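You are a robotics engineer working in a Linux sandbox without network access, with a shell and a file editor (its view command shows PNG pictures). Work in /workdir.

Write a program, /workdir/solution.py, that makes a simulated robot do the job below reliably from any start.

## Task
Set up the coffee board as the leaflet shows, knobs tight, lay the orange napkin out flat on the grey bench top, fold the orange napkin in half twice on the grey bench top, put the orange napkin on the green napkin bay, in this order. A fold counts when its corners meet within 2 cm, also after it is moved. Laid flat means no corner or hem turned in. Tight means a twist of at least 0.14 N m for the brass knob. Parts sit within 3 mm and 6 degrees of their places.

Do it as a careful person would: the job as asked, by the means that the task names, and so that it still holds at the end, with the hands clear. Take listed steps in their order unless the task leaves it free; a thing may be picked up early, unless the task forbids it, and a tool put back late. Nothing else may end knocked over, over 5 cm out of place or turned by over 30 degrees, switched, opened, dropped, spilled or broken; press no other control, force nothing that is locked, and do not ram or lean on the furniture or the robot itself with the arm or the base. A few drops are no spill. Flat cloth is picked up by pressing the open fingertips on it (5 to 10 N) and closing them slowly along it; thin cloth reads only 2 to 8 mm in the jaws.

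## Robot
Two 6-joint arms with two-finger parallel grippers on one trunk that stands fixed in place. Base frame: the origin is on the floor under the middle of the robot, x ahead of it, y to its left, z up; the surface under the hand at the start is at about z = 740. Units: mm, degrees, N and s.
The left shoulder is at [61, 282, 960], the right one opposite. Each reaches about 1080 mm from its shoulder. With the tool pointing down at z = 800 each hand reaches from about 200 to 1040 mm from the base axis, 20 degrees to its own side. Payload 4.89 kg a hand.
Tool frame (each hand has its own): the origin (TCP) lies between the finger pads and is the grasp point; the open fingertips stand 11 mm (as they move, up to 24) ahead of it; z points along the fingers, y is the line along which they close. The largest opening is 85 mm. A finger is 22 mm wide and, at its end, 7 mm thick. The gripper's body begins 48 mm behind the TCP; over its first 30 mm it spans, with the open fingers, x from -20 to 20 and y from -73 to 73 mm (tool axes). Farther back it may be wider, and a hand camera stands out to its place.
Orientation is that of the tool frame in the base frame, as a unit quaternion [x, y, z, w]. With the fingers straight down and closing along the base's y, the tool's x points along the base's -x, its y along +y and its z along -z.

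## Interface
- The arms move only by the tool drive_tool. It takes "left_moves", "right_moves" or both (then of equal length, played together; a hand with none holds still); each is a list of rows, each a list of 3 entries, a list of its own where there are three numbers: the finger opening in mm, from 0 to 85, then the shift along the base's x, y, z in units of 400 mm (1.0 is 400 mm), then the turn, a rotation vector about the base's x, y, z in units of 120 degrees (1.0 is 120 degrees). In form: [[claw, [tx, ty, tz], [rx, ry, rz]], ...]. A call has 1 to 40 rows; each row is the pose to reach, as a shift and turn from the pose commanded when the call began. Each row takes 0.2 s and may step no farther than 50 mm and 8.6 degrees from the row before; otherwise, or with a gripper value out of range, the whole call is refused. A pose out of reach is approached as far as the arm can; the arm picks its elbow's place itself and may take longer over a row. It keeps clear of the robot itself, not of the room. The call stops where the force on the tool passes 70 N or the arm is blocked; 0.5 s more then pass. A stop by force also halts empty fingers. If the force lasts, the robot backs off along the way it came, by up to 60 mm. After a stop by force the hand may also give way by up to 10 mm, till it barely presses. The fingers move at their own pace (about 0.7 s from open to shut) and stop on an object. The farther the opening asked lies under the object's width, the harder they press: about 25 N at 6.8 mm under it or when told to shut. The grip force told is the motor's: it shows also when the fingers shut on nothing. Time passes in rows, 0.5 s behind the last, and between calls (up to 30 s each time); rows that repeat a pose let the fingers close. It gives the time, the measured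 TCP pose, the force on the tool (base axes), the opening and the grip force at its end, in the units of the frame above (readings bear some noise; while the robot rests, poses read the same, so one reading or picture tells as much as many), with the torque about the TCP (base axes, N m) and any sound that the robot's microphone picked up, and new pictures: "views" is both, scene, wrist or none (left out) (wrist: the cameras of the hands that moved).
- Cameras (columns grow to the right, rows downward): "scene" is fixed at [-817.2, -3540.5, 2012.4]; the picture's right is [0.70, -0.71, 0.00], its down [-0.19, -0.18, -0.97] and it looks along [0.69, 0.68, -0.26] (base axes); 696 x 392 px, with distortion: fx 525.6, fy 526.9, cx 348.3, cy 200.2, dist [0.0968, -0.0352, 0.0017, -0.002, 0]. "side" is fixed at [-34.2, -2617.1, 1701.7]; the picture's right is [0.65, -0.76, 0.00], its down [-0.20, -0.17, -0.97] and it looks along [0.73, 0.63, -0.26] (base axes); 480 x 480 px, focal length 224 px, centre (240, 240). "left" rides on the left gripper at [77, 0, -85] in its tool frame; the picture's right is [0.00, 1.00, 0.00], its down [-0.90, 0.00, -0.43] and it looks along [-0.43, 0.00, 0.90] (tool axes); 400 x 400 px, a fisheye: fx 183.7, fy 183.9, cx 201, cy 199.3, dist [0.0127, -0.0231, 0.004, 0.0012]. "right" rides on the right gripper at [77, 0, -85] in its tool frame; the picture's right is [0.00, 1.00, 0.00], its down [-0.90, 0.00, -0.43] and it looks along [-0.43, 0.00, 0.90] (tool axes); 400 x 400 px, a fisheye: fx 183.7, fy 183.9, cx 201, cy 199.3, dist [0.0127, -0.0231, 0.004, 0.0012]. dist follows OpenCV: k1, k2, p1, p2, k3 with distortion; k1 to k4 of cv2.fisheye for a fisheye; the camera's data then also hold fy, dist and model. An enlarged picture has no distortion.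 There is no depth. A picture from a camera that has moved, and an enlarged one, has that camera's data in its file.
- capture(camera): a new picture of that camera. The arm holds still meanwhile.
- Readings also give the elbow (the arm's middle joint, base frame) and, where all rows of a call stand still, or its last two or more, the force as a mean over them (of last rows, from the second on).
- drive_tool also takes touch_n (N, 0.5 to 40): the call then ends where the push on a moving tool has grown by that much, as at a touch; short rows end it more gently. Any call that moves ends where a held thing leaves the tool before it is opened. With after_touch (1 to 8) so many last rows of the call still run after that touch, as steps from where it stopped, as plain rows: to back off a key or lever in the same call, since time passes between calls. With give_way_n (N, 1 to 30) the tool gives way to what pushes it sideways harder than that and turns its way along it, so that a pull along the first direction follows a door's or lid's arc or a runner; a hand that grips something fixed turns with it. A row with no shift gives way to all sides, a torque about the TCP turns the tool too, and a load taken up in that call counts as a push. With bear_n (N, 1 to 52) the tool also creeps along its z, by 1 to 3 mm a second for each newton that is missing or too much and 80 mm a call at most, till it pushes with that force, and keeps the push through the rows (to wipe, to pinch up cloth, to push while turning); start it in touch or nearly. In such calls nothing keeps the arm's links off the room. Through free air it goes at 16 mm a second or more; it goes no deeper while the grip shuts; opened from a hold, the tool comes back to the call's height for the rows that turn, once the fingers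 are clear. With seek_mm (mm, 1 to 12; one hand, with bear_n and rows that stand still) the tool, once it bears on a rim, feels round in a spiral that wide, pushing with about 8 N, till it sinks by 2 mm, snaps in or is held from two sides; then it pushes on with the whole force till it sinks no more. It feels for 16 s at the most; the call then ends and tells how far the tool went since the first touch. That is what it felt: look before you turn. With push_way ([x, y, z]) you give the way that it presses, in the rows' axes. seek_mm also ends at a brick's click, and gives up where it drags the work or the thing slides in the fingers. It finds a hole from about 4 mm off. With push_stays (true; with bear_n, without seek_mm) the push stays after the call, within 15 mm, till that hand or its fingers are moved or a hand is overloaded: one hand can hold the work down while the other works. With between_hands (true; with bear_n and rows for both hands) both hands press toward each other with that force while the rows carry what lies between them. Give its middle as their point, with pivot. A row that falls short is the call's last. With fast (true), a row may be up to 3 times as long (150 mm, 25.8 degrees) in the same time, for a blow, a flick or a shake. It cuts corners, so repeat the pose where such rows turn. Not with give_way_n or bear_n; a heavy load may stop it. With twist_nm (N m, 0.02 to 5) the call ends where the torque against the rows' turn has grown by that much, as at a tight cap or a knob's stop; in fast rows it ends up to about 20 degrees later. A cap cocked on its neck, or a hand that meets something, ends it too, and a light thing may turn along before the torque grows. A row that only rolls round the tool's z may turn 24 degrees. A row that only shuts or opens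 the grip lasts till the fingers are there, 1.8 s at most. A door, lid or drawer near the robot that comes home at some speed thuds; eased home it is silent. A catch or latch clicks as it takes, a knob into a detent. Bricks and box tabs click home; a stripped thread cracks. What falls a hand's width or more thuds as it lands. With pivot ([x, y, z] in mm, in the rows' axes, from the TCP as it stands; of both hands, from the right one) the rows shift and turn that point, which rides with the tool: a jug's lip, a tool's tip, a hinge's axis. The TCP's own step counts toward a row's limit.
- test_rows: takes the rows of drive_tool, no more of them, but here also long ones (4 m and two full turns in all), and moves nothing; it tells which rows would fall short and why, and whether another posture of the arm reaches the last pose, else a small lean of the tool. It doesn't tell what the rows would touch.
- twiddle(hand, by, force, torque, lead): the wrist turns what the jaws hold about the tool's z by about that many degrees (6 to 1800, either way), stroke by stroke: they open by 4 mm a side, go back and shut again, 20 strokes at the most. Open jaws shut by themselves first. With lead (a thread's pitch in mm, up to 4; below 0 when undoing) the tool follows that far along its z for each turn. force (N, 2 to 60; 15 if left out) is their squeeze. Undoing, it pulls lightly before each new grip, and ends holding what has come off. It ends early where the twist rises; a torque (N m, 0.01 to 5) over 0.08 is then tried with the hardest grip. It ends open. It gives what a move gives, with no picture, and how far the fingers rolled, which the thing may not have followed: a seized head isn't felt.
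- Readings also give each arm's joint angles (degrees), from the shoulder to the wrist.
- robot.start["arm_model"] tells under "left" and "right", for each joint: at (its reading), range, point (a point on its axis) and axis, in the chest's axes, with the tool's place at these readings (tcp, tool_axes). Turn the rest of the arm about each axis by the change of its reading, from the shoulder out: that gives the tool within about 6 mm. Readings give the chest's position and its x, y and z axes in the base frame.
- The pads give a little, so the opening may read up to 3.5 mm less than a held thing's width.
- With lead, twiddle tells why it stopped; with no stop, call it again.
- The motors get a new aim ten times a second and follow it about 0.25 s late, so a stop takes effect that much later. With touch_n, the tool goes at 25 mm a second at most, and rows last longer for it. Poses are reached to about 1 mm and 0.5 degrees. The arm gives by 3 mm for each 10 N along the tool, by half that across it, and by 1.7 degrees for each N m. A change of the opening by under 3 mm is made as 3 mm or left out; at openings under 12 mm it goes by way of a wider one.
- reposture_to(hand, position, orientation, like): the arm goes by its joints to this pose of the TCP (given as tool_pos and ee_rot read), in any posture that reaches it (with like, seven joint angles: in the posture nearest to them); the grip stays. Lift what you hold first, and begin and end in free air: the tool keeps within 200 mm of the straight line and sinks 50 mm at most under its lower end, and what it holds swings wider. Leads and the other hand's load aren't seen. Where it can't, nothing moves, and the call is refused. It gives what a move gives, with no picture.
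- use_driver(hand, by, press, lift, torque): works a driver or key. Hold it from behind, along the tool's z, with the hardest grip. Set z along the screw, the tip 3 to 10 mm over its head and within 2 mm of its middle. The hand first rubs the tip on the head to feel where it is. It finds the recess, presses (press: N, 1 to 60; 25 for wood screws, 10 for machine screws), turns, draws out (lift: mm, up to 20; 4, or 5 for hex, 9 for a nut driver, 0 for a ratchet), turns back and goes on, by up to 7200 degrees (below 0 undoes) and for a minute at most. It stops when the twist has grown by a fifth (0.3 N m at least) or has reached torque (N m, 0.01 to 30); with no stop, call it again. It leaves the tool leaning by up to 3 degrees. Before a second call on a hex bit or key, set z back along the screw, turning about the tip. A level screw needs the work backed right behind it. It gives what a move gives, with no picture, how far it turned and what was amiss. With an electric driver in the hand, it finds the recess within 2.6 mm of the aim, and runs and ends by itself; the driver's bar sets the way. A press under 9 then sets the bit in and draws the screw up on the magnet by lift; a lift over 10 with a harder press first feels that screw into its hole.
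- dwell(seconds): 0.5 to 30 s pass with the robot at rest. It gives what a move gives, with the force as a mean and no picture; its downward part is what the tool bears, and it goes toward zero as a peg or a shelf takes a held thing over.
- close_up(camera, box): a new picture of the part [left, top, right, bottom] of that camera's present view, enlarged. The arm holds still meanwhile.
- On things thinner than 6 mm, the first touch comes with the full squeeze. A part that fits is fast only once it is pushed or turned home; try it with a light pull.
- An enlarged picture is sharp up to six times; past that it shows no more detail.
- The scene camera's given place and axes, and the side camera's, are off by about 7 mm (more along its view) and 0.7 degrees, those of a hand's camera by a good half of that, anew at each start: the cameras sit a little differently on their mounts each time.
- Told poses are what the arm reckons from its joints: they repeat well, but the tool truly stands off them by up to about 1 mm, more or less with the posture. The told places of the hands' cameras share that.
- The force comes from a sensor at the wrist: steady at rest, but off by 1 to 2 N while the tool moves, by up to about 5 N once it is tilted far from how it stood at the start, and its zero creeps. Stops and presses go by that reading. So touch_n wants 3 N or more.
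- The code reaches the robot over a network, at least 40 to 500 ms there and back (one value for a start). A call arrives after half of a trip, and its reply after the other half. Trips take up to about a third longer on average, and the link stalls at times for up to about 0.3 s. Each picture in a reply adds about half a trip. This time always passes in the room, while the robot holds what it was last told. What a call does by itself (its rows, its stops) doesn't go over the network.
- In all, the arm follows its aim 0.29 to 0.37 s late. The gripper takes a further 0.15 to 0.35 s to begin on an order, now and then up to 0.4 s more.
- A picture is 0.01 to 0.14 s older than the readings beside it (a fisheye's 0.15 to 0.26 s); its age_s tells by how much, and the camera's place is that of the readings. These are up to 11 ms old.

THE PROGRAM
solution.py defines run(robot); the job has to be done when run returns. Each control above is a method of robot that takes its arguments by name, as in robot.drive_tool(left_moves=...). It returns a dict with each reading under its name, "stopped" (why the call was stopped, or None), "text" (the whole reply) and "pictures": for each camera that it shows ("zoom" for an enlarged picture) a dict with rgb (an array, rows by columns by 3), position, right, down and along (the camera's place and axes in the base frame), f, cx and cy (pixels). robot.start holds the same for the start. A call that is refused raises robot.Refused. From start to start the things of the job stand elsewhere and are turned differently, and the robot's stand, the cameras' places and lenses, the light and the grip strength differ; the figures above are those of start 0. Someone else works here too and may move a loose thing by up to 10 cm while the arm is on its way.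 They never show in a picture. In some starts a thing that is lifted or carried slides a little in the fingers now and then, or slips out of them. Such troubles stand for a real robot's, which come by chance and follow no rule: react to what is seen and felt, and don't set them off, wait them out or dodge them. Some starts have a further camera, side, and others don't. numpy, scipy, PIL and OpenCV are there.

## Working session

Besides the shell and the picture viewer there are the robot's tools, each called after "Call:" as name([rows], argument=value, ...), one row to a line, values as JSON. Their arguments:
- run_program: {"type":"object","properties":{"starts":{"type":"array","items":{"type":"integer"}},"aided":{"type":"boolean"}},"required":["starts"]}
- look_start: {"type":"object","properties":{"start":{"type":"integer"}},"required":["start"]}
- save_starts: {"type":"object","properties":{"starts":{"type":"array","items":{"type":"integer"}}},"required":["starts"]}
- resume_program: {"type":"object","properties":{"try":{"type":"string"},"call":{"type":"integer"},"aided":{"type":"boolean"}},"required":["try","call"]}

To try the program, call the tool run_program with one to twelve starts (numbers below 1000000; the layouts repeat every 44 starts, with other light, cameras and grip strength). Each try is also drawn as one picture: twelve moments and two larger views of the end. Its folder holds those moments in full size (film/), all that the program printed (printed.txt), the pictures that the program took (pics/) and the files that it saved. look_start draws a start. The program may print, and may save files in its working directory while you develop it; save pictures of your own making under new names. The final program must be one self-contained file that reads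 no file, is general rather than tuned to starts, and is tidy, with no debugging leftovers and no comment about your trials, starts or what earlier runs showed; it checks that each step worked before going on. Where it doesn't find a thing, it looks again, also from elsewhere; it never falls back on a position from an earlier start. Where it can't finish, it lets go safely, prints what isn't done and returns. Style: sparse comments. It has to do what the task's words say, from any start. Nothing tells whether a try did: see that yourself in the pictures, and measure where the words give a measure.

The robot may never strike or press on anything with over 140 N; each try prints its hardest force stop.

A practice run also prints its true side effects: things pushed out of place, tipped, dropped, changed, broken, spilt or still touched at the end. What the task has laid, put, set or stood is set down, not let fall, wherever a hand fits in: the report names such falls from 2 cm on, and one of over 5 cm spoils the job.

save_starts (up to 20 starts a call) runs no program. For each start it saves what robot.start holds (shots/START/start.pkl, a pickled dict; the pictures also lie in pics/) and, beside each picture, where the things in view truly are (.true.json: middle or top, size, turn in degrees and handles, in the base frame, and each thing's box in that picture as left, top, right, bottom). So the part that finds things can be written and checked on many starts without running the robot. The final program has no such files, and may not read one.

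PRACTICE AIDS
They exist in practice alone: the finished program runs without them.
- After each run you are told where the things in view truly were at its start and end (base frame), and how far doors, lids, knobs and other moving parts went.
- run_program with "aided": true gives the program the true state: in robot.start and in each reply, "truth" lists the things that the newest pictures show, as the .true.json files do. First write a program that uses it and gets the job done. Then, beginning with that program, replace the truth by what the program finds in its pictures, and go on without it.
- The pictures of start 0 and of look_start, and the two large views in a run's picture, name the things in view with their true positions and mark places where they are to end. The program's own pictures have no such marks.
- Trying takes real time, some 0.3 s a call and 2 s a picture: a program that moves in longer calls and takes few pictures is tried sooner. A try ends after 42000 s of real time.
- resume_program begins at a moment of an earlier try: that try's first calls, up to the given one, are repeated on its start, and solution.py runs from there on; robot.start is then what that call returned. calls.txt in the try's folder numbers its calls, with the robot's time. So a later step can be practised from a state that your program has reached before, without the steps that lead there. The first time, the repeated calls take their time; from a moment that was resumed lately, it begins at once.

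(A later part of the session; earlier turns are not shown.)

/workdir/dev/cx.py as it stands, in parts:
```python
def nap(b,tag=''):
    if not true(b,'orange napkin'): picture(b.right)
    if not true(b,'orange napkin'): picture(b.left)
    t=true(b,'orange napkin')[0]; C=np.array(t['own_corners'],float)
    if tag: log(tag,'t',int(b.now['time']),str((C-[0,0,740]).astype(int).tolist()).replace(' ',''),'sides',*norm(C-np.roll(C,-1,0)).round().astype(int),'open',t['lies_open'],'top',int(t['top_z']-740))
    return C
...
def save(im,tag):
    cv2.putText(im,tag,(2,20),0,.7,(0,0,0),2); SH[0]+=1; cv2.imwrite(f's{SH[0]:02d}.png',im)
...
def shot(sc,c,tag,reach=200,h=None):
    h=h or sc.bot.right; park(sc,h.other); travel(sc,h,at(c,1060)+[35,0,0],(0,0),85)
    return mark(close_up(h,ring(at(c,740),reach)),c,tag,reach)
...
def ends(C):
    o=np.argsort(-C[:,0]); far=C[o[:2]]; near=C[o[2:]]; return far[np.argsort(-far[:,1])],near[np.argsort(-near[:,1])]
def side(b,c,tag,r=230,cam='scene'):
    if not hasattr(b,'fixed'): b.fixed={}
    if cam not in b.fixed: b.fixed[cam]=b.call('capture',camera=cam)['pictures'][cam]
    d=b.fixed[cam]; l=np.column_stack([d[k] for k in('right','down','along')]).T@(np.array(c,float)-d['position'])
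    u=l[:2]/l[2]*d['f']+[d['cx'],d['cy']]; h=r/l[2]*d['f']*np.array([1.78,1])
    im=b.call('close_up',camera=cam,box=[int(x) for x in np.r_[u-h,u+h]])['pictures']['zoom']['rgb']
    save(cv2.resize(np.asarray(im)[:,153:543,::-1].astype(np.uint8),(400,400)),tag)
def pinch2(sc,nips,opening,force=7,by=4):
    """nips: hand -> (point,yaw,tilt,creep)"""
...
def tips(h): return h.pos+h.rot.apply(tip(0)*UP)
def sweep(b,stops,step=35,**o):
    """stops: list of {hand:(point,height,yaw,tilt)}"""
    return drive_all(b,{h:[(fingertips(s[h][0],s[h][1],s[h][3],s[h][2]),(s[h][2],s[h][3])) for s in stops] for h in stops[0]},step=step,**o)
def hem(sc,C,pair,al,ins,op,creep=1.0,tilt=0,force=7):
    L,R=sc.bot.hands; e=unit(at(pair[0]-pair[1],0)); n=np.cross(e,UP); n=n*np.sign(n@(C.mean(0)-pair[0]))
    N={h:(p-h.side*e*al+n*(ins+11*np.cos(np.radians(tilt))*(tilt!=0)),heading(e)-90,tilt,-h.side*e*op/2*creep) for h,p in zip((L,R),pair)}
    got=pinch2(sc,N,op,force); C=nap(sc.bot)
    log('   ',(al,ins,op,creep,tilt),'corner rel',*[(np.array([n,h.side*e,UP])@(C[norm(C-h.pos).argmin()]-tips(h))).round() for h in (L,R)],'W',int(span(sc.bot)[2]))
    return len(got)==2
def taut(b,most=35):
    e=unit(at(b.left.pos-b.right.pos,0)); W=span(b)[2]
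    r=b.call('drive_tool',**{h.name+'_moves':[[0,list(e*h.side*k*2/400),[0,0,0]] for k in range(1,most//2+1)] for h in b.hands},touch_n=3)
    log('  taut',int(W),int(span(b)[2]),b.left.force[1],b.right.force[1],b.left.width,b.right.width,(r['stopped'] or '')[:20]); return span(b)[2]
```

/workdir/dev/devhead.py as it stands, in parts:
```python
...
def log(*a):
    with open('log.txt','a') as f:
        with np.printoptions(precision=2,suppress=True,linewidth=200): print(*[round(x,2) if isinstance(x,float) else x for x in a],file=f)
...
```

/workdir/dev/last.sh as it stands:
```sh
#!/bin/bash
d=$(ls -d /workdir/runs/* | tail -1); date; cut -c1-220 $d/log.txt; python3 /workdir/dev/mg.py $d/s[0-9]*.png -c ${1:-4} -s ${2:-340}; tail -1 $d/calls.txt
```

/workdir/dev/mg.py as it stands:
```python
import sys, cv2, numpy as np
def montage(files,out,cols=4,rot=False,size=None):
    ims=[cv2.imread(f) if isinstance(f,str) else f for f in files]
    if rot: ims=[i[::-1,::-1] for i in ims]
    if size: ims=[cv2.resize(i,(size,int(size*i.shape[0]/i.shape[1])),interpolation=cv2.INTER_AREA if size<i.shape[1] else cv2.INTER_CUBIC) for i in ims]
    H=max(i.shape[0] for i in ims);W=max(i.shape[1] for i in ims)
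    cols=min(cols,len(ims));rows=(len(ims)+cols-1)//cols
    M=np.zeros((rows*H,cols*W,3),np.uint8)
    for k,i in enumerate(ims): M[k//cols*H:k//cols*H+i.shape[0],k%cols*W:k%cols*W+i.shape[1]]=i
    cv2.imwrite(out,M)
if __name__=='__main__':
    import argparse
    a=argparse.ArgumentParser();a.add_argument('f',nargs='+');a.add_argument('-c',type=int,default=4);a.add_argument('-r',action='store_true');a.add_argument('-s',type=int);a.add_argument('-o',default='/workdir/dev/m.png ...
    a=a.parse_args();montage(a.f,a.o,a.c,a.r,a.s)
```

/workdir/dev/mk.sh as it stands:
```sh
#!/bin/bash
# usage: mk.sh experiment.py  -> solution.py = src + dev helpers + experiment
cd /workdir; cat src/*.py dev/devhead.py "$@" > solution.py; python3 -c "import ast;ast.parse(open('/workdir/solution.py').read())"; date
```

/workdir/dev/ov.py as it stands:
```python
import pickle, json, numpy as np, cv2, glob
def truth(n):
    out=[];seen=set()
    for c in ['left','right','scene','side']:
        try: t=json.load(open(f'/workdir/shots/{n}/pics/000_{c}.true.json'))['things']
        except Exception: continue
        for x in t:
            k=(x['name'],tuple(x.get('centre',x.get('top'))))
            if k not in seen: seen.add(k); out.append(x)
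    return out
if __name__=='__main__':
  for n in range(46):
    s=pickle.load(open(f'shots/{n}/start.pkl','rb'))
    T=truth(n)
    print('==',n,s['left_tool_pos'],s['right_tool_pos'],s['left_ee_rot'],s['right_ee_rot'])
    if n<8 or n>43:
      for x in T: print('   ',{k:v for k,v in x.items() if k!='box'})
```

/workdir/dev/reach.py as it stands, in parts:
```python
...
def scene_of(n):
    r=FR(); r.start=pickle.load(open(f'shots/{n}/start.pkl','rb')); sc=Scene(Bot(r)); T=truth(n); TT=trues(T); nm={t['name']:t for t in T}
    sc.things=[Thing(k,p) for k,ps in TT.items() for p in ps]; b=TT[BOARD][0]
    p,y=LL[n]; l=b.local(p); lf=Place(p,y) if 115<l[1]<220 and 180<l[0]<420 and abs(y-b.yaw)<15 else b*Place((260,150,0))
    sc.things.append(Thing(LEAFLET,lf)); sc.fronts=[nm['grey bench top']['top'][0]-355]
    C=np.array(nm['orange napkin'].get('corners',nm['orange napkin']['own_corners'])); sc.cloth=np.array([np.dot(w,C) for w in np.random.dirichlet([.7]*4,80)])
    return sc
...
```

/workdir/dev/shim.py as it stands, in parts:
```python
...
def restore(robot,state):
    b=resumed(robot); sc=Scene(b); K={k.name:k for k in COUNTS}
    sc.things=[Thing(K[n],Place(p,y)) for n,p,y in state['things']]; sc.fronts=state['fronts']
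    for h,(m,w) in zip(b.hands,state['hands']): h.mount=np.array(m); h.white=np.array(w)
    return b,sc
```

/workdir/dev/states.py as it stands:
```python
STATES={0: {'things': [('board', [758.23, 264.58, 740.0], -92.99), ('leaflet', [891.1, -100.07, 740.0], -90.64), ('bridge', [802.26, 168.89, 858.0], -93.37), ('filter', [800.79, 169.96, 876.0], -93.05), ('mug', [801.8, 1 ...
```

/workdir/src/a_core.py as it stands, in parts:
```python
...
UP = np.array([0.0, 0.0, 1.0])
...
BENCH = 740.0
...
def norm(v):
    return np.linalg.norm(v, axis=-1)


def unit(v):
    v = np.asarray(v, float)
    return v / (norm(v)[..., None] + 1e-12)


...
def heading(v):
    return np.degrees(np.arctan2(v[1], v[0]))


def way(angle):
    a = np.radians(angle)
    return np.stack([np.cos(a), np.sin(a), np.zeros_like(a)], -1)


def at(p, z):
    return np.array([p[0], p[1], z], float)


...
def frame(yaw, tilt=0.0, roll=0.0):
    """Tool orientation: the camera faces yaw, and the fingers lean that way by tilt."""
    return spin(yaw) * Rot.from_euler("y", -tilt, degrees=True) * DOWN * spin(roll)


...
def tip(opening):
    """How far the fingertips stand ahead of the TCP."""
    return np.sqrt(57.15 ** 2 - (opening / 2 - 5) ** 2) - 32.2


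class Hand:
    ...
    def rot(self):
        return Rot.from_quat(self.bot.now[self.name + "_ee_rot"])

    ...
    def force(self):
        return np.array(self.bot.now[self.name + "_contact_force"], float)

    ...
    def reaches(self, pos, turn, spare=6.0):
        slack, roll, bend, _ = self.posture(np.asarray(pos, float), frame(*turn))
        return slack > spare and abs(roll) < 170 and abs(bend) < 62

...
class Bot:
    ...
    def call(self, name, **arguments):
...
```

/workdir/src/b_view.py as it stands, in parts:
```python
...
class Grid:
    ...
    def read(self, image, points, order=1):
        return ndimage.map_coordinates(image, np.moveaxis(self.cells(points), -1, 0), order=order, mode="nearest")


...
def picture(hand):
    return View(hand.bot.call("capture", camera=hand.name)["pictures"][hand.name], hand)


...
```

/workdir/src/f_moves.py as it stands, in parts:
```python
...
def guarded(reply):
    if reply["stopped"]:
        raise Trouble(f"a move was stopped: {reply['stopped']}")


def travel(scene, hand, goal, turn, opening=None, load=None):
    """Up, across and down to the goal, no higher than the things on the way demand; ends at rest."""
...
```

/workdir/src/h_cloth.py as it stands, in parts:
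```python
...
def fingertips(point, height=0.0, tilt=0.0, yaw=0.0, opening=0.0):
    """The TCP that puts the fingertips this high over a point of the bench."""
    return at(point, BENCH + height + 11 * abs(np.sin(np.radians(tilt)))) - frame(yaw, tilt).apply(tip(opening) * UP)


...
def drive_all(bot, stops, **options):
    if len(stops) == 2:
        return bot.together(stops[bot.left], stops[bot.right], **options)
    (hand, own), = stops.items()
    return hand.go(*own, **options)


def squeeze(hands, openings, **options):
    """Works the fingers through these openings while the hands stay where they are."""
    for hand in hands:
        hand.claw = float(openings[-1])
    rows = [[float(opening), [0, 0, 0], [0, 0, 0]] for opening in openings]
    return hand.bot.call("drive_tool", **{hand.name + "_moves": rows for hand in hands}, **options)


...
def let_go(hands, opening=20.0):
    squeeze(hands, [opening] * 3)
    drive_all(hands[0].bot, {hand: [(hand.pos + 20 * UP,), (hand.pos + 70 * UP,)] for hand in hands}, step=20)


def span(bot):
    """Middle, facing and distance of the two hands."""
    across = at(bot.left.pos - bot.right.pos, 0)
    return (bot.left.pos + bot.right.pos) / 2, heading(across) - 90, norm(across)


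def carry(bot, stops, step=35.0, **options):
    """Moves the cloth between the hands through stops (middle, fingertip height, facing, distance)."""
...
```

Call:
resume_program(try="024_start11", call=345, aided=true)

```text
start 11: the program ran to its end; ended at 1207 s after 26 calls; force stops 0; side effects: none; picture: runs/027_start11/film.png
truly, at the start (base frame, mm): coffee board middle [710.0, 403.0, 753.0], turned -92.0 degrees; stand bridge middle [789.0, -297.0, 745.0], turned -67.0 degrees; coffee dripper middle [494.0, 313.0, 771.0], turned 4.0 degrees; stand post middle [875.0, -75.0, 811.0], turned -75.0 degrees; stand post middle [889.0, -129.0, 811.0], turned -75.0 degrees; mesh filter middle [532.0, 417.0, 762.0], turned -110.0 degrees; enamel mug middle [517.0, 558.0, 770.0], turned 144.0 degrees; sugar pot middle [578.0, 654.0, 760.0], turned 146.0 degrees; milk pot middle [482.0, 159.0, 767.0], turned -42.0 degrees; small water glass middle [560.0, 229.0, 771.0], turned -94.0 degrees; sugar pot lid middle [557.0, 745.0, 752.0], turned 114.0 degrees; brass knob middle [766.0, 54.0, 748.0], turned 0.0 degrees; brass knob middle [632.0, -79.0, 748.0], turned -6.0 degrees; orange napkin middle [561.0, -20.0, 757.0], its own corners [[672.0, 48.0, 741.0], [658.0, -9.0, 741.0], [432.0, -57.0, 741.0], [542.0, -39.0, 767.0]], 27% lying open; grey bench top top [780.0, 200.0, 740.0], turned -90.0 degrees; green napkin bay top [714.0, 500.0, 748.0], turned -92.0 degrees
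truly, at the end (base frame, mm): coffee board middle [707.0, 403.0, 753.0], turned -93.0 degrees; stand bridge middle [751.0, 308.0, 863.0], turned 88.0 degrees; coffee dripper middle [751.0, 309.0, 887.0], turned 76.0 degrees; stand post middle [753.0, 366.0, 813.0], turned -3.0 degrees; stand post middle [749.0, 252.0, 813.0], turned -94.0 degrees; mesh filter middle [752.0, 309.0, 898.0], turned -52.0 degrees; enamel mug middle [740.0, 309.0, 778.0], turned -93.0 degrees; sugar pot middle [648.0, 375.0, 768.0], turned 145.0 degrees; milk pot middle [645.0, 310.0, 775.0], turned -14.0 degrees; small water glass middle [642.0, 248.0, 779.0], turned -36.0 degrees; sugar pot lid middle [648.0, 375.0, 793.0], turned 36.0 degrees; brass knob middle [749.0, 252.0, 876.0], turned 34.0 degrees; orange napkin middle [665.0, 16.0, 745.0], its own corners [[607.0, 162.0, 741.0], [644.0, 108.0, 741.0], [620.0, -125.0, 741.0], [590.0, -106.0, 741.0]], 51% lying open; grey bench top top [780.0, 200.0, 740.0], turned -90.0 degrees; green napkin bay top [712.0, 501.0, 748.0], turned -93.0 degrees; post holder middle [882.0, -102.0, 752.0], turned -75.0 degrees
```

```bash
cd /workdir && dev/last.sh
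```

```text
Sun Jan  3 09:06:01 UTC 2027
start t 1150 [[463,139,1],[708,107,19],[699,-143,12],[469,-119,1]] sides 248 250 232 258 open 0.89 top 21
gap 10.0
  pinch dt 12.3 [2.3, 2.3] [2.3, 2.3] [[-1.7, 0.7, 8.9], [0.7, 2.0, 6.6]] [[0.3, 0.2, -0.7], [-0.2, 0.8, 0.6]] None
hang 0.4 1.0 t 1179 [[494,160,89],[580,129,75],[569,-125,65],[553,-96,46]] sides 92 254 38 266 open 0.22 top 182
  taut 222 232 -1.3 3.6 2.3 2.3 stopped in row 5 (ri
140 120 t 1183 [[509,161,50],[584,129,29],[573,-126,24],[554,-100,6]] sides 84 255 37 268 open 0.19 top 141
190 80 t 1186 [[552,162,12],[620,102,1],[606,-123,1],[547,-106,1]] sides 91 225 61 268 open 0.31 top 100
240 45 t 1188 [[578,164,1],[621,105,1],[605,-124,1],[558,-106,1]] sides 73 230 50 271 open 0.42 top 66
280 25 t 1191 [[608,164,1],[645,108,1],[620,-125,1],[590,-107,1]] sides 67 234 35 272 open 0.46 top 45
open t 1194 [[607,162,1],[644,108,1],[620,-125,1],[590,-106,1]] sides 65 234 36 269 open 0.5 top 32
fold1 t 1205 [[607,162,1],[644,108,1],[620,-125,1],[590,-106,1]] sides 65 234 36 269 open 0.51 top 25
371 1206.4 s close_up
```

View /workdir/dev/m.png

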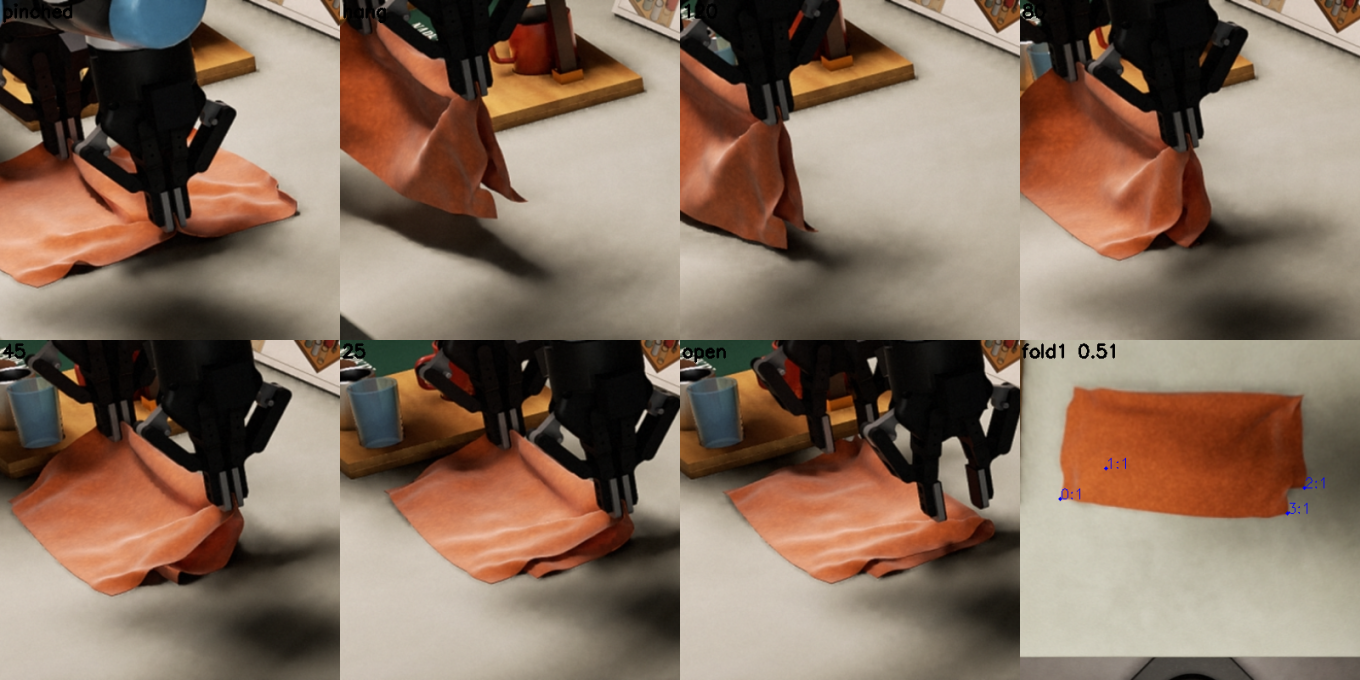

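```bash
cd /workdir
cat dev/lib.py | head -40; cat dev/reach.py | head -12
```

```text
import sys,glob,pickle,json,os
exec(''.join(open(f).read() for f in sorted(glob.glob('/workdir/src/*.py'))))
def trace(*a): pass
def keep(*a): pass
def versus(*a): return ''
def log(*a): print(*a)
np.set_printoptions(precision=2,suppress=True,linewidth=200)
class FH:
    def __init__(s,name): s.name=name; s.white=None; s.mount=np.zeros(6); s.side=1 if name=='left' else -1
def views(d,pat='*'):
    H={n:FH(n) for n in('left','right')}; out=[]
    for f in sorted(glob.glob(f'{d}/v[0-9][0-9][0-9]_{pat}.pkl')):
        r=pickle.load(open(f,'rb')); h=H[r['hand']]; h.pos,h.rot,h.width=r['tool'][0],Rot.from_quat(r['tool'][1]),r['tool'][2]
        if 'mount' in r:
            h=FH(r['hand']); h.pos,h.rot,h.width=r['tool'][0],Rot.from_quat(r['tool'][1]),r['tool'][2]; h.mount=r['mount']; h.white=r['white']
        v=View(r['data'],h); v.call=r.get('call'); v.tag=r['tag']; v.file=f; v.extra=r.get('extra'); out.append(v)
    return out
def bgr(v,s=1):
    im=np.clip(v.rgb,0,255).astype(np.uint8)[:,:,::-1].copy()
    return cv2.resize(im,None,fx=s,fy=s,interpolation=cv2.INTER_CUBIC) if s!=1 else im
sys.path.insert(0,'/workdir/dev')
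from mg import montage
def show(ims,cols=4,out='/workdir/dev/m.png',rot=False,size=None): montage(ims,out,cols,rot,size)
def draw(v,items,s=2,text=None):
    im=bgr(v,s)
    for model,place in items:
        pairs=place.world(outline(model,place,v)); 
        if not len(pairs): continue
        px=v.project(pairs[:,0]); _,_,w,near=match(v,pairs,0.6)
        for p,ok in zip(px,(w>.3)&near):
            cv2.circle(im,tuple(np.round(((p+.5)*s-.5)*8).astype(int)),int(9+2*s),(0,255,0) if ok else (255,0,255),-1,cv2.LINE_AA,3)
    if text: cv2.putText(im,text,(3,18),0,.55,(255,255,255),3); cv2.putText(im,text,(3,18),0,.55,(0,0,0),1)
    return im
def measure(build,g0,items,slack,reaches=(1.5,1,.7,.5,.5),mount=False,gs=2.0):
    """joint fit of shape parameters; items: list of [place, views]"""
    keys=list(g0); g=np.array([g0[k] for k in keys],float); free=np.flatnonzero(slack)
    for reach in reaches:
        hands=list({id(v.hand):v.hand for _,vs in items for v in vs}.values()) if mount else []
        n=len(g)+len(items)*len(free)+6*len(hands)
        H=np.zeros((n,n)); b=np.zeros(n); rows=[]
exec(open('/workdir/dev/td.py').read().split("if __name__")[0])
LL=pickle.load(open('dev/leaflets.pkl','rb'))
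class FR: pass
def scene_of(n):
    r=FR(); r.start=pickle.load(open(f'shots/{n}/start.pkl','rb')); sc=Scene(Bot(r)); T=truth(n); TT=trues(T); nm={t['name']:t for t in T}
    sc.things=[Thing(k,p) for k,ps in TT.items() for p in ps]; b=TT[BOARD][0]
    p,y=LL[n]; l=b.local(p); lf=Place(p,y) if 115<l[1]<220 and 180<l[0]<420 and abs(y-b.yaw)<15 else b*Place((260,150,0))
    sc.things.append(Thing(LEAFLET,lf)); sc.fronts=[nm['grey bench top']['top'][0]-355]
    C=np.array(nm['orange napkin'].get('corners',nm['orange napkin']['own_corners'])); sc.cloth=np.array([np.dot(w,C) for w in np.random.dirichlet([.7]*4,80)])
    return sc
if __name__=='__main__':
  for n in map(int,sys.argv[1:]):
```

```bash
cd /workdir && cat >> dev/cx.py <<'E'
def pose(p,z,turn): return (at(p,BENCH+z)-frame(*turn).apply(tip(0)*UP),turn)
def slide(sc,pins,force=4,op=30):
    """pins: hand -> (point,yaw,goal,goal yaw)"""
    b=sc.bot
    for h in sorted(pins,key=lambda h:h.side):
        p,yaw,_,_=pins[h]; travel(sc,h,fingertips(p,50),(yaw,0),op)
    guarded(drive_all(b,{h:[(fingertips(p,3,0,y,op),),(None,)] for h,(p,y,_,_) in pins.items()},step=25))
    n=int(max(max(norm((g-p)[:2])/10,abs(gy-y)/6) for p,y,g,gy in pins.values()))+1
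    ss=[0]*3+list(np.arange(1,n+1)/n)+[1,1]
    r=b.call('drive_tool',**{h.name+'_moves':[[op,list(at(g-p,0)*s/400),[0,0,(gy-y)*s/120]] for s in ss] for h,(p,y,g,gy) in pins.items()},bear_n=force)
    for h,(p,y,g,gy) in pins.items(): h.turn[0]+=gy-y
    log('  slide',[h.force for h in pins],r['stopped'])
    drive_all(b,{h:[(h.pos+15*UP,),(h.pos+60*UP,)] for h in pins},step=15)
def face(sc,X,ys,rolls,op=50):
    b=sc.bot
    r=drive_all(b,{h:[pose((X-30,y),120,(0,45,rolls[h]/2))+(op,),pose((X-60,y),90,(0,90,rolls[h])),pose((X-60,y),1,(0,90,rolls[h])),(None,),(None,)] for h,y in ys.items()})
    log('  level',r['stopped'],[(tips(h).round(),b.now[h.name+'_joint angles']) for h in ys])
    for h in ys: save(picture(h).rgb[:,:,::-1].astype(np.uint8).copy(),'hand')
    r=drive_all(b,{h:[pose((X-4,y),1,(0,90,rolls[h])),(None,)] for h,y in ys.items()},step=12)
    squeeze(ys,[0,0]); log('  faces',r['stopped'],[(h.width,h.force) for h in ys]); nap(b,'gripped')
E
cat > dev/c7.py <<'E'
def run(robot):
    b,sc=restore(robot,STATES[11]); L,R=b.hands; X=425; yc=10; c=np.array([X+170,yc,740.])
    C=nap(b,'start'); far,near=ends(C)
    slide(sc,{h:(p+[45,-h.side*40,0],0,at([X-28+45,p[1]-h.side*40],740),0) for h,p in zip(b.hands,near)})
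    C=nap(b,'slid'); far,near=ends(C); side(b,(520,yc,760),'slid',190)
    rolls={L:-90,R:90}; ys={h:p[1]-h.side*14 for h,p in zip(b.hands,near)}
    face(sc,X,ys,rolls); side(b,(480,yc,760),'gripped',190)
    x1=far[:,0].mean(); x0=X-4; yf=far[:,1].mean()-near[:,1].mean()
    for s,z,t in [(0.12,40,70),(.3,85,35),(.5,105,0),(.72,70,-35),(.87,25,-55)]:
        r=drive_all(b,{h:[pose((x0+(x1-x0)*s,ys[h]+yf*s),z,(0,t,rolls[h]))] for h in b.hands},step=25); nap(b,f'{s} {tips(L).round()} {r["stopped"]} {L.force[1]}')
        if s>.2: side(b,(560,yc,790),str(s),170)
    squeeze(b.hands,[14]*2); nap(b,'open')
    drive_all(b,{h:[(h.pos-35*h.rot.apply(UP),),(h.pos-40*h.rot.apply(UP)+40*UP,)] for h in b.hands},step=10); side(b,(560,yc,790),'out',170)
    drive_all(b,{h:[(h.pos+60*UP,(0,0,0))] for h in b.hands})
    shot(sc,c,'fold1')
E
dev/mk.sh dev/shim.py dev/states.py dev/cx.py dev/c7.py
```

```text
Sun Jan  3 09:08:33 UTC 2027
```

Call:
resume_program(try="024_start11", call=345, aided=true)

```text
start 11: the program ran to its end; ended at 1212 s after 31 calls; force stops 0; side effects: none; picture: runs/028_start11/film.png
truly, at the start (base frame, mm): coffee board middle [710.0, 403.0, 753.0], turned -92.0 degrees; stand bridge middle [789.0, -297.0, 745.0], turned -67.0 degrees; coffee dripper middle [494.0, 313.0, 771.0], turned 4.0 degrees; stand post middle [875.0, -75.0, 811.0], turned -75.0 degrees; stand post middle [889.0, -129.0, 811.0], turned -75.0 degrees; mesh filter middle [532.0, 417.0, 762.0], turned -110.0 degrees; enamel mug middle [517.0, 558.0, 770.0], turned 144.0 degrees; sugar pot middle [578.0, 654.0, 760.0], turned 146.0 degrees; milk pot middle [482.0, 159.0, 767.0], turned -42.0 degrees; small water glass middle [560.0, 229.0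, 771.0], turned -94.0 degrees; sugar pot lid middle [557.0, 745.0, 752.0], turned 114.0 degrees; brass knob middle [766.0, 54.0, 748.0], turned 0.0 degrees; brass knob middle [632.0, -79.0, 748.0], turned -6.0 degrees; orange napkin middle [561.0, -20.0, 757.0], its own corners [[672.0, 48.0, 741.0], [658.0, -9.0, 741.0], [432.0, -57.0, 741.0], [542.0, -39.0, 767.0]], 27% lying open; grey bench top top [780.0, 200.0, 740.0], turned -90.0 degrees; green napkin bay top [714.0, 500.0, 748.0], turned -92.0 degrees
truly, at the end (base frame, mm): coffee board middle [707.0, 403.0, 753.0], turned -93.0 degrees; stand bridge middle [751.0, 308.0, 863.0], turned 88.0 degrees; coffee dripper middle [751.0, 309.0, 887.0], turned 76.0 degrees; stand post middle [753.0, 366.0, 813.0], turned -3.0 degrees; stand post middle [749.0, 252.0, 813.0], turned -94.0 degrees; mesh filter middle [752.0, 309.0, 898.0], turned -52.0 degrees; enamel mug middle [740.0, 309.0, 778.0], turned -93.0 degrees; sugar pot middle [648.0, 375.0, 768.0], turned 145.0 degrees; milk pot middle [645.0, 310.0, 775.0], turned -14.0 degrees; small water glass middle [642.0, 248.0, 779.0], turned -36.0 degrees; sugar pot lid middle [648.0, 375.0, 793.0], turned 36.0 degrees; brass knob middle [749.0, 252.0, 876.0], turned 34.0 degrees; orange napkin middle [521.0, -1.0, 740.0], its own corners [[401.0, 146.0, 728.0], [642.0, 99.0, 764.0], [630.0, -146.0, 752.0], [415.0, -118.0, 704.0]], 85% lying open; grey bench top top [780.0, 200.0, 740.0], turned -90.0 degrees; green napkin bay top [712.0, 501.0, 748.0], turned -93.0 degrees; post holder middle [882.0, -102.0, 752.0], turned -75.0 degrees
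```

```bash
cd /workdir && dev/last.sh 5 320
```

```text
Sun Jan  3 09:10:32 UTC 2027
start t 1150 [[463,139,1],[708,107,19],[699,-143,12],[469,-119,1]] sides 248 250 232 258 open 0.89 top 21
  slide [array([1.4, 0.4, 3. ]), array([1.2, 1.2, 3.8])] None
slid t 1167 [[401,146,-12],[642,99,24],[630,-146,12],[415,-118,-36]] sides 248 246 222 265 open 0.85 top 24
  level None [(array([383., 132., 844.]), [48.0, 48.7, 0.0, 147.3, 253.9, 132.8, 89.9]), (array([ 381., -103.,  844.]), [52.4, 47.0, 0.0, 143.4, 246.0, 137.0, 94.0])]
  faces None [(0.0, array([-1.3,  3.2, -0.5])), (0.0, array([ 0.8, -0.6,  0.2]))]
gripped t 1177 [[401,146,-12],[642,99,24],[630,-146,12],[415,-118,-36]] sides 248 246 222 265 open 0.85 top 24
0.12 [383. 132. 844.] None 3.1 t 1180 [[401,146,-12],[642,99,24],[630,-146,12],[415,-118,-36]] sides 248 246 222 265 open 0.85 top 24
0.3 [485. 120. 826.] None 1.6 t 1182 [[401,146,-12],[642,99,24],[630,-146,12],[415,-118,-36]] sides 248 246 222 265 open 0.85 top 24
0.5 [529. 113. 844.] None 0.4 t 1185 [[401,146,-12],[642,99,24],[630,-146,12],[415,-118,-36]] sides 248 246 222 265 open 0.85 top 24
0.72 [576. 106. 810.] None -0.3 t 1188 [[401,146,-12],[642,99,24],[630,-146,12],[415,-118,-36]] sides 248 246 222 265 open 0.85 top 24
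0.87 [608.  99. 766.] None -0.3 t 1191 [[401,146,-12],[642,99,24],[630,-146,12],[415,-118,-36]] sides 248 246 222 265 open 0.85 top 24
open t 1195 [[401,146,-12],[643,100,23],[630,-146,12],[415,-118,-36]] sides 249 247 222 265 open 0.85 top 23
fold1 t 1210 [[401,146,-12],[642,99,24],[630,-146,12],[415,-118,-36]] sides 248 246 222 265 open 0.85 top 24
376 1211.2 s close_up
```

View /workdir/dev/m.png

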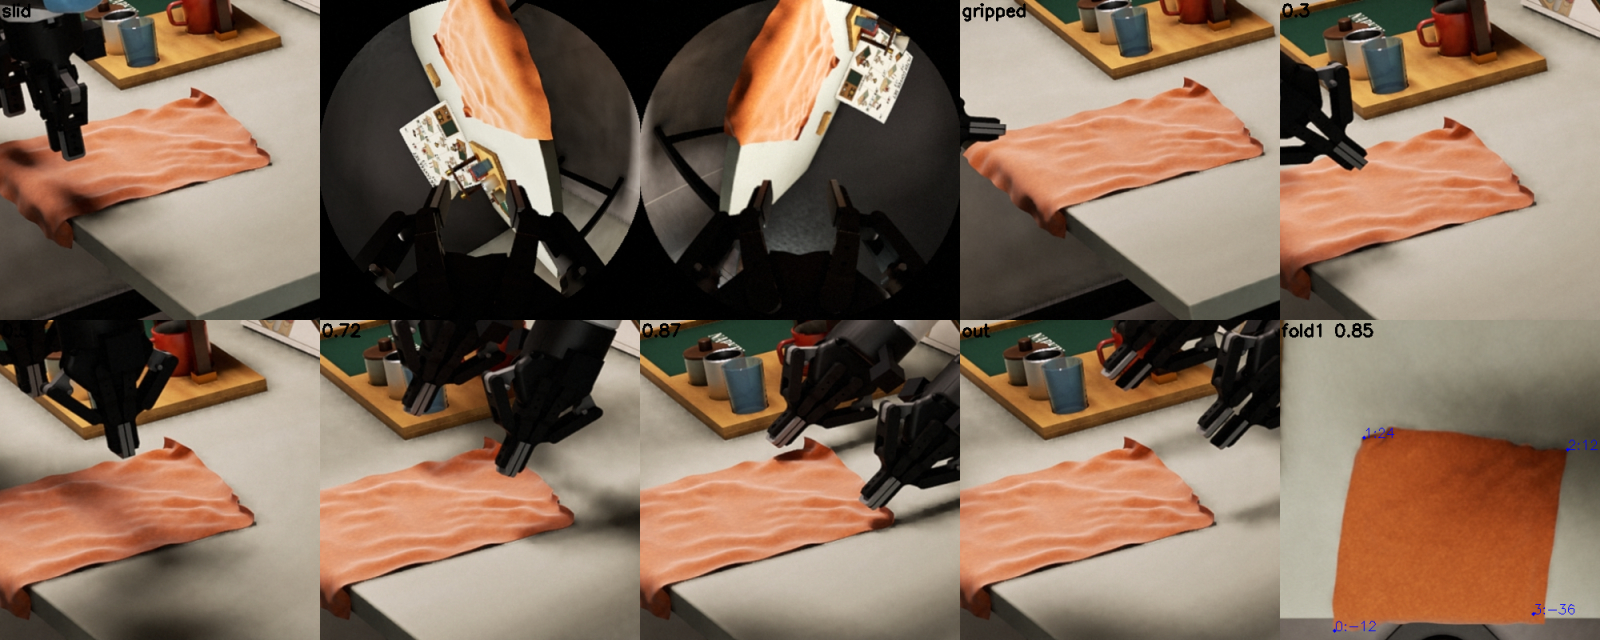

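```bash
cd /workdir
cat >> dev/cx.py <<'E'
def st(b,p,h,f,t,W,toe=0): return {k:(at(p,0)+k.side*W/2*way(f+90),h,f+k.side*toe,t) for k in b.hands}
def tang(sc,C,pair,d,op,creep=1.0,force=7):
    L,R=sc.bot.hands; e=unit(at(pair[0]-pair[1],0)); n=np.cross(e,UP); n=n*np.sign(n@(C.mean(0)-pair[0])); toe=-45*np.sign(n[0])
    N={h:(p+(n-h.side*e)*d*.707,heading(e)-90+h.side*toe,0,-h.side*e*op/2*creep*.7) for h,p in zip((L,R),pair)}
    got=pinch2(sc,N,op,force); C=nap(sc.bot)
    log('   tang',(d,op),'corner rel',*[(np.array([n,h.side*e,UP])@(C[norm(C-h.pos).argmin()]-tips(h))).round() for h in (L,R)],'W',int(span(sc.bot)[2]))
    return len(got)==2,toe
E
cat > dev/c7.py <<'E'
def run(robot):
    b,sc=restore(robot,STATES[11]); L,R=b.hands; X=425; yc=10; c=np.array([X+200,yc,740.])
    C=nap(b,'start'); far,near=ends(C)
    if not hem(sc,C,near,24,4,36,1.0,50): return
    m=(tips(L)+tips(R))/2; fa=span(b)[1]; W=span(b)[2]; g=at(far.mean(0),0); fb=heading(far[0]-far[1])-90
    sweep(b,[st(b,m+20*way(fa),45,fa,35,W)]); W=taut(b)-6
    sweep(b,[st(b,m+(g-m)*s,h,fa+(fb-fa)*s,t,W) for s,h,t in [(.3,95,0),(.5,115,-30),(.8,85,-50),(1.0,45,-55),(1.12,22,-55)]],step=25); nap(b,f'{tips(L).round()}'); side(b,(660,yc,790),'end',150)
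    squeeze(b.hands,[40]*3); nap(b,'open'); side(b,(660,yc,790),'open',150)
    drive_all(b,{h:[(h.pos+[25,0,25],),(h.pos+[30,0,70],)] for h in b.hands},step=15)
    C=shot(sc,c,'stage1'); top=C[[0,3]]
    ok,toe=tang(sc,C,top,26,36); side(b,(660,yc,790),'tang',150)
    if not ok: return
    m,fa,W=span(b); sweep(b,[st(b,m-[30,0,0],50,fa,0,W,toe)]); W=taut(b)-6
    sweep(b,[st(b,m-[110,0,0],100,fb,0,W,toe)]); C=nap(b,'lifted'); side(b,(660,yc,790),'lifted',150)
    low=C[[1,2]]; g=low.mean(0)-18*way(fb); fb=heading(low[0]-low[1])-90
    sweep(b,[st(b,g-45*way(fb),50,fb,0,W,toe),st(b,g-12*way(fb),16,fb,0,W,toe),st(b,g,6,fb,0,W,toe)],step=20); nap(b,'placed'); side(b,(660,yc,790),'placed',150)
    let_go(b.hands,36); shot(sc,c,'stage2')
E
dev/mk.sh dev/shim.py dev/states.py dev/cx.py dev/c7.py
```

```text
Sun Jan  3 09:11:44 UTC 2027
```

Call:
resume_program(try="024_start11", call=345, aided=true)

```text
start 11: the program ran to its end; ended at 1233 s after 35 calls; force stops 0; side effects: none; picture: runs/029_start11/film.png
truly, at the start (base frame, mm): coffee board middle [710.0, 403.0, 753.0], turned -92.0 degrees; stand bridge middle [789.0, -297.0, 745.0], turned -67.0 degrees; coffee dripper middle [494.0, 313.0, 771.0], turned 4.0 degrees; stand post middle [875.0, -75.0, 811.0], turned -75.0 degrees; stand post middle [889.0, -129.0, 811.0], turned -75.0 degrees; mesh filter middle [532.0, 417.0, 762.0], turned -110.0 degrees; enamel mug middle [517.0, 558.0, 770.0], turned 144.0 degrees; sugar pot middle [578.0, 654.0, 760.0], turned 146.0 degrees; milk pot middle [482.0, 159.0, 767.0], turned -42.0 degrees; small water glass middle [560.0, 229.0, 771.0], turned -94.0 degrees; sugar pot lid middle [557.0, 745.0, 752.0], turned 114.0 degrees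; brass knob middle [766.0, 54.0, 748.0], turned 0.0 degrees; brass knob middle [632.0, -79.0, 748.0], turned -6.0 degrees; orange napkin middle [561.0, -20.0, 757.0], its own corners [[672.0, 48.0, 741.0], [658.0, -9.0, 741.0], [432.0, -57.0, 741.0], [542.0, -39.0, 767.0]], 27% lying open; grey bench top top [780.0, 200.0, 740.0], turned -90.0 degrees; green napkin bay top [714.0, 500.0, 748.0], turned -92.0 degrees
truly, at the end (base frame, mm): coffee board middle [707.0, 403.0, 753.0], turned -93.0 degrees; stand bridge middle [751.0, 308.0, 863.0], turned 88.0 degrees; coffee dripper middle [751.0, 309.0, 887.0], turned 76.0 degrees; stand post middle [749.0, 252.0, 813.0], turned -94.0 degrees; mesh filter middle [752.0, 309.0, 898.0], turned -52.0 degrees; enamel mug middle [740.0, 309.0, 778.0], turned -93.0 degrees; sugar pot middle [648.0, 375.0, 768.0], turned 145.0 degrees; milk pot middle [645.0, 310.0, 775.0], turned -14.0 degrees; small water glass middle [642.0, 248.0, 779.0], turned -36.0 degrees; sugar pot lid middle [648.0, 375.0, 793.0], turned 36.0 degrees; brass knob middle [749.0, 252.0, 876.0], turned 34.0 degrees; orange napkin middle [601.0, -49.0, 749.0], its own corners [[677.0, 26.0, 762.0], [709.0, -11.0, 758.0], [505.0, -144.0, 748.0], [519.0, -151.0, 758.0]], 31% lying open; grey bench top top [780.0, 200.0, 740.0], turned -90.0 degrees; green napkin bay top [712.0, 501.0, 748.0], turned -93.0 degrees; post holder middle [882.0, -102.0, 752.0], turned -75.0 degrees
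```

```bash
cd /workdir && dev/last.sh 4 340
```

```text
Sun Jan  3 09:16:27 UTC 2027
start t 1150 [[463,139,1],[708,107,19],[699,-143,12],[469,-119,1]] sides 248 250 232 258 open 0.89 top 21
  pinch dt 6.3 [2.0, 2.0] [2.0, 2.0] [[-0.5, 4.7, 7.6], [0.9, -1.0, 7.1]] [[-0.7, 2.3, -0.8], [0.4, -0.3, -0.7]] None
    (24, 4, 36, 1.0, 50) corner rel [-12.   6. -19.] [ -9.   5. -14.] W 174
  taut 173 198 0.0 1.7 2.0 2.0 stopped in row 8 (ri
[668.  83. 827.] t 1176 [[651,91,98],[698,101,24],[716,-142,13],[659,-116,92]] sides 88 244 101 207 open 0.42 top 106
open t 1180 [[635,97,4],[700,102,23],[717,-141,12],[707,-129,30]] sides 68 244 24 239 open 0.43 top 30
stage1 t 1190 [[635,97,4],[700,102,23],[717,-141,12],[707,-129,30]] sides 68 244 24 239 open 0.43 top 30
  pinch dt 6.2 [2.3, 2.0] [2.3, 2.0] [[-0.3, 2.8, 7.8], [0.1, -1.7, 8.4]] [[0.0, 0.3, -0.8], [-0.2, 0.9, -0.6]] None
   tang (26, 36) corner rel [-4.  5. 18.] [-32.  12.  25.] W 174
  taut 175 192 -1.4 2.9 2.3 2.0 stopped in row 7 (ri
lifted t 1214 [[577,88,118],[702,11,22],[561,-137,111],[559,-134,124]] sides 175 223 13 223 open 0.3 top 124
placed t 1218 [[678,11,26],[707,-12,18],[513,-144,18],[523,-142,33]] sides 38 235 18 218 open 0.3 top 33
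stage2 t 1231 [[677,26,22],[709,-11,18],[505,-144,8],[519,-151,18]] sides 49 244 19 237 open 0.31 top 30
380 1232.2 s close_up
```

View /workdir/dev/m.png

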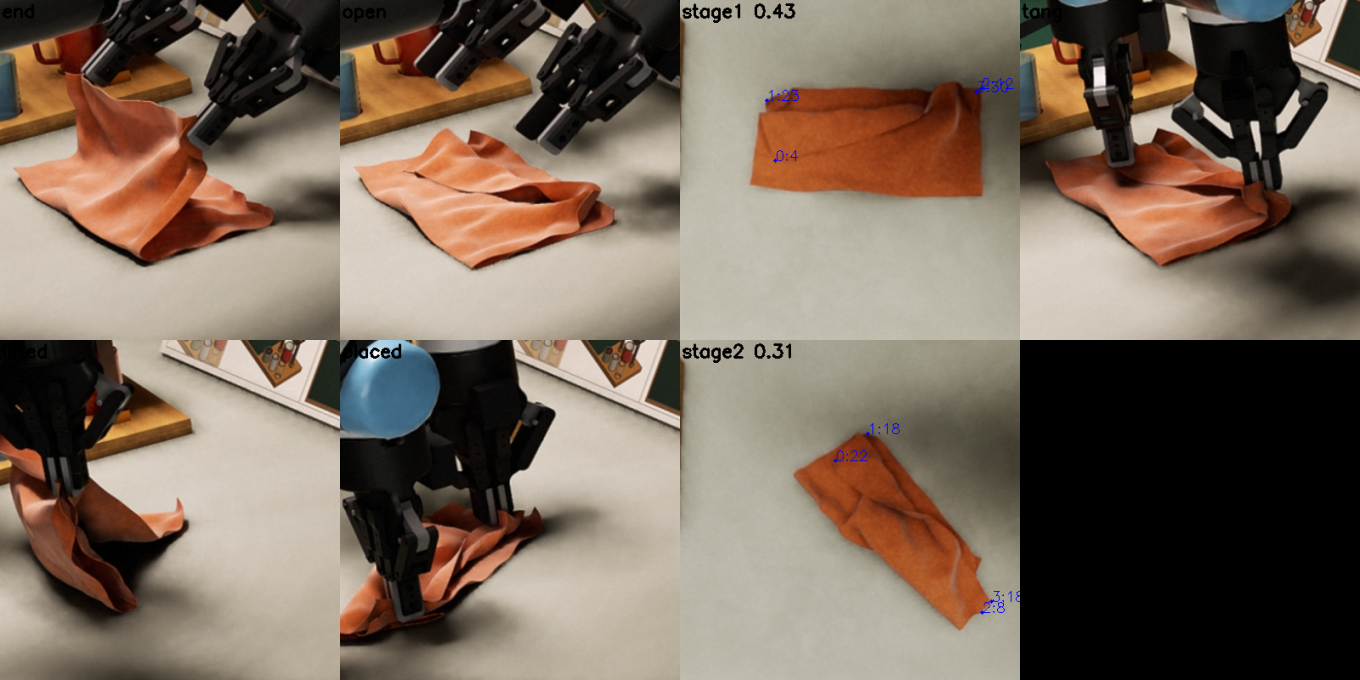

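```bash
cd /workdir; sed -n '6,14p' runs/029*/trace.txt | cut -c1-700; python3 - <<'E'
import sys; sys.argv=['x']
exec(open('/workdir/dev/reach.py').read().split("if __name__=='__main__':\n  for n in map")[0])
sc=scene_of(11)
for h,y in ((sc.bot.left,90),(sc.bot.right,-110),(sc.bot.left,-60),(sc.bot.right,-260)):
    for t in (-55,-40,-25,0,30,50):
        out=[]
        for z in (20,100,250):
            xs=[x for x in range(350,1050,5) if h.reaches(fingertips((x,y),z,t,0),(0,t),2)]
            out.append((min(xs),max(xs)) if xs else None)
        print(h.name,y,t,out)
E
```

```text
6 t=1169.6 rt=32 drive_tool {} left [481.7, 96.8, 811.2] w=2.0 F=[-0.5, 1.8, -0.8] right [485.9, -76.8, 811.6] w=2.0 F=[0.8, -0.7, -0.4]  []
7 t=1172.2 rt=42 drive_tool {'touch_n': 3} left [481.6, 109.6, 811.9] w=2.0 F=[-0.5, 0.0, -0.7] right [486.1, -89.2, 811.6] w=2.0 F=[1.2, 1.7, -0.3] STOP:stopped in row 8 (right hand): the force on the tool changed by as much as was asked; the commanded pose now lies on the row's line, as far along as the tool got ["stopped in row 8 (right hand): the force on the tool changed by as much as was asked; the commanded pose now lies on the row's line, as far along as the tool got"]
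8 t=1176.4 rt=59 drive_tool {} left [687.3, 82.5, 842.2] w=2.0 F=[0.0, -0.8, -0.4] right [690.0, -110.9, 836.4] w=2.0 F=[0.1, 4.2, 0.0]  ['left hand out of reach, approached as far as the arm can: row 14 (row 14: joint 3 at its end (1 is at the shoulder); short by 11.0 mm and 1.0 degrees)']
9 t=1176.4 rt=62 capture {'camera': 'scene'}  ['taken']
10 t=1176.4 rt=66 close_up {'camera': 'scene', 'box': [99, 218, 179, 263]}  
11 t=1180.2 rt=76 drive_tool {} left [686.8, 82.4, 842.1] w=40.0 F=[0.0, -0.4, -0.4] right [690.1, -111.3, 835.4] w=40.0 F=[0.4, 3.7, 0.1]  []
12 t=1180.2 rt=77 close_up {'camera': 'scene', 'box': [99, 218, 179, 263]}  
13 t=1182.6 rt=79 drive_tool {} left [687.1, 83.2, 843.0] w=40.0 F=[0.2, -0.4, -0.2] right [696.3, -111.7, 844.1] w=40.0 F=[-0.2, 3.9, 0.4]  ['left hand out of reach, approached as far as the arm can: row 1 (row 1: joint 3 at its end (1 is at the shoulder); short by 11.0 mm and 1.0 degrees)']
14 t=1187.2 rt=83 drive_tool {} left [429.5, 649.6, 1010.0] w=85.2 F=[0.3, 0.3, -0.8]  []
left 90 -55 [(350, 655), (350, 650), (350, 610)]
left 90 -40 [(350, 720), (350, 710), (350, 665)]
left 90 -25 [(350, 795), (350, 780), (350, 730)]
left 90 0 [(350, 920), (350, 905), (350, 860)]
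left 90 30 [(350, 1040), (350, 1040), (350, 1010)]
left 90 50 [(350, 1045), (350, 1045), (350, 1045)]
right -110 -55 [(350, 665), (350, 655), (350, 615)]
right -110 -40 [(350, 730), (350, 720), (350, 670)]
right -110 -25 [(350, 800), (350, 790), (350, 740)]
right -110 0 [(350, 925), (350, 915), (350, 870)]
right -110 30 [(360, 1045), (350, 1045), (350, 1015)]
right -110 50 [(360, 1045), (395, 1045), (350, 1045)]
left -60 -55 [(350, 580), (350, 575), (350, 530)]
left -60 -40 [(350, 650), (350, 635), (350, 585)]
left -60 -25 [(350, 720), (350, 705), (350, 650)]
left -60 0 [(350, 845), (350, 830), (350, 780)]
left -60 30 [(350, 970), (350, 965), (350, 930)]
left -60 50 [(350, 1010), (350, 1015), (350, 1000)]
right -260 -55 [(350, 705), (350, 695), (350, 660)]
right -260 -40 [(350, 770), (350, 760), (350, 715)]
right -260 -25 [(350, 840), (350, 830), (350, 780)]
right -260 0 [(370, 965), (350, 955), (350, 910)]
right -260 30 [(500, 1045), (490, 1045), (350, 1045)]
right -260 50 [(530, 1045), (550, 1045), (505, 1045)]
```

```bash
cd /workdir
cat > dev/c7.py <<'E'
def run(robot):
    b,sc=restore(robot,STATES[11]); L,R=b.hands; X=425; yc=10; c=np.array([X+170,yc,740.])
    C=nap(b,'start'); far,near=ends(C)
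    if not hem(sc,C,far,22,6,38,1.0,0): return
    m,fa,W=span(b); carry(b,[(m-[30,0,0],60,fa,W)]); W=taut(b)-4
    H=X+200
    carry(b,[(m-[90,0,0],170,fa/2,W),([H+55,yc],260,0,W),([H+55,yc],260,0,W)]); nap(b,'hang'); side(b,(620,yc,850),'hang',170)
    carry(b,[([H+55,yc],235,0,W),([H-70,yc],110,0,W),([H-70,yc],110,0,W)],step=25); C=nap(b,'half'); side(b,(600,yc,800),'half',150)
    for h in b.hands: save(picture(h).rgb[::-1,::-1,::-1].astype(np.uint8).copy(),'hand')
    low=C[np.argsort(C[:,2])[:2]]; low=low[np.argsort(-low[:,1])]; top=C[np.argsort(C[:,2])[2:]]
    fb=heading(low[0]-low[1])-90; g=low.mean(0)-10*way(fb)
    carry(b,[(g-60*way(fb),70,fb,W),(g-15*way(fb),22,fb,W),(g,6,fb,W)],step=20); nap(b,'placed'); side(b,(600,yc,790),'placed',150)
    let_go(b.hands,38); shot(sc,c,'fold1')
E
dev/mk.sh dev/shim.py dev/states.py dev/cx.py dev/c7.py
```

```text
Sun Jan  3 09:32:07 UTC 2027
```

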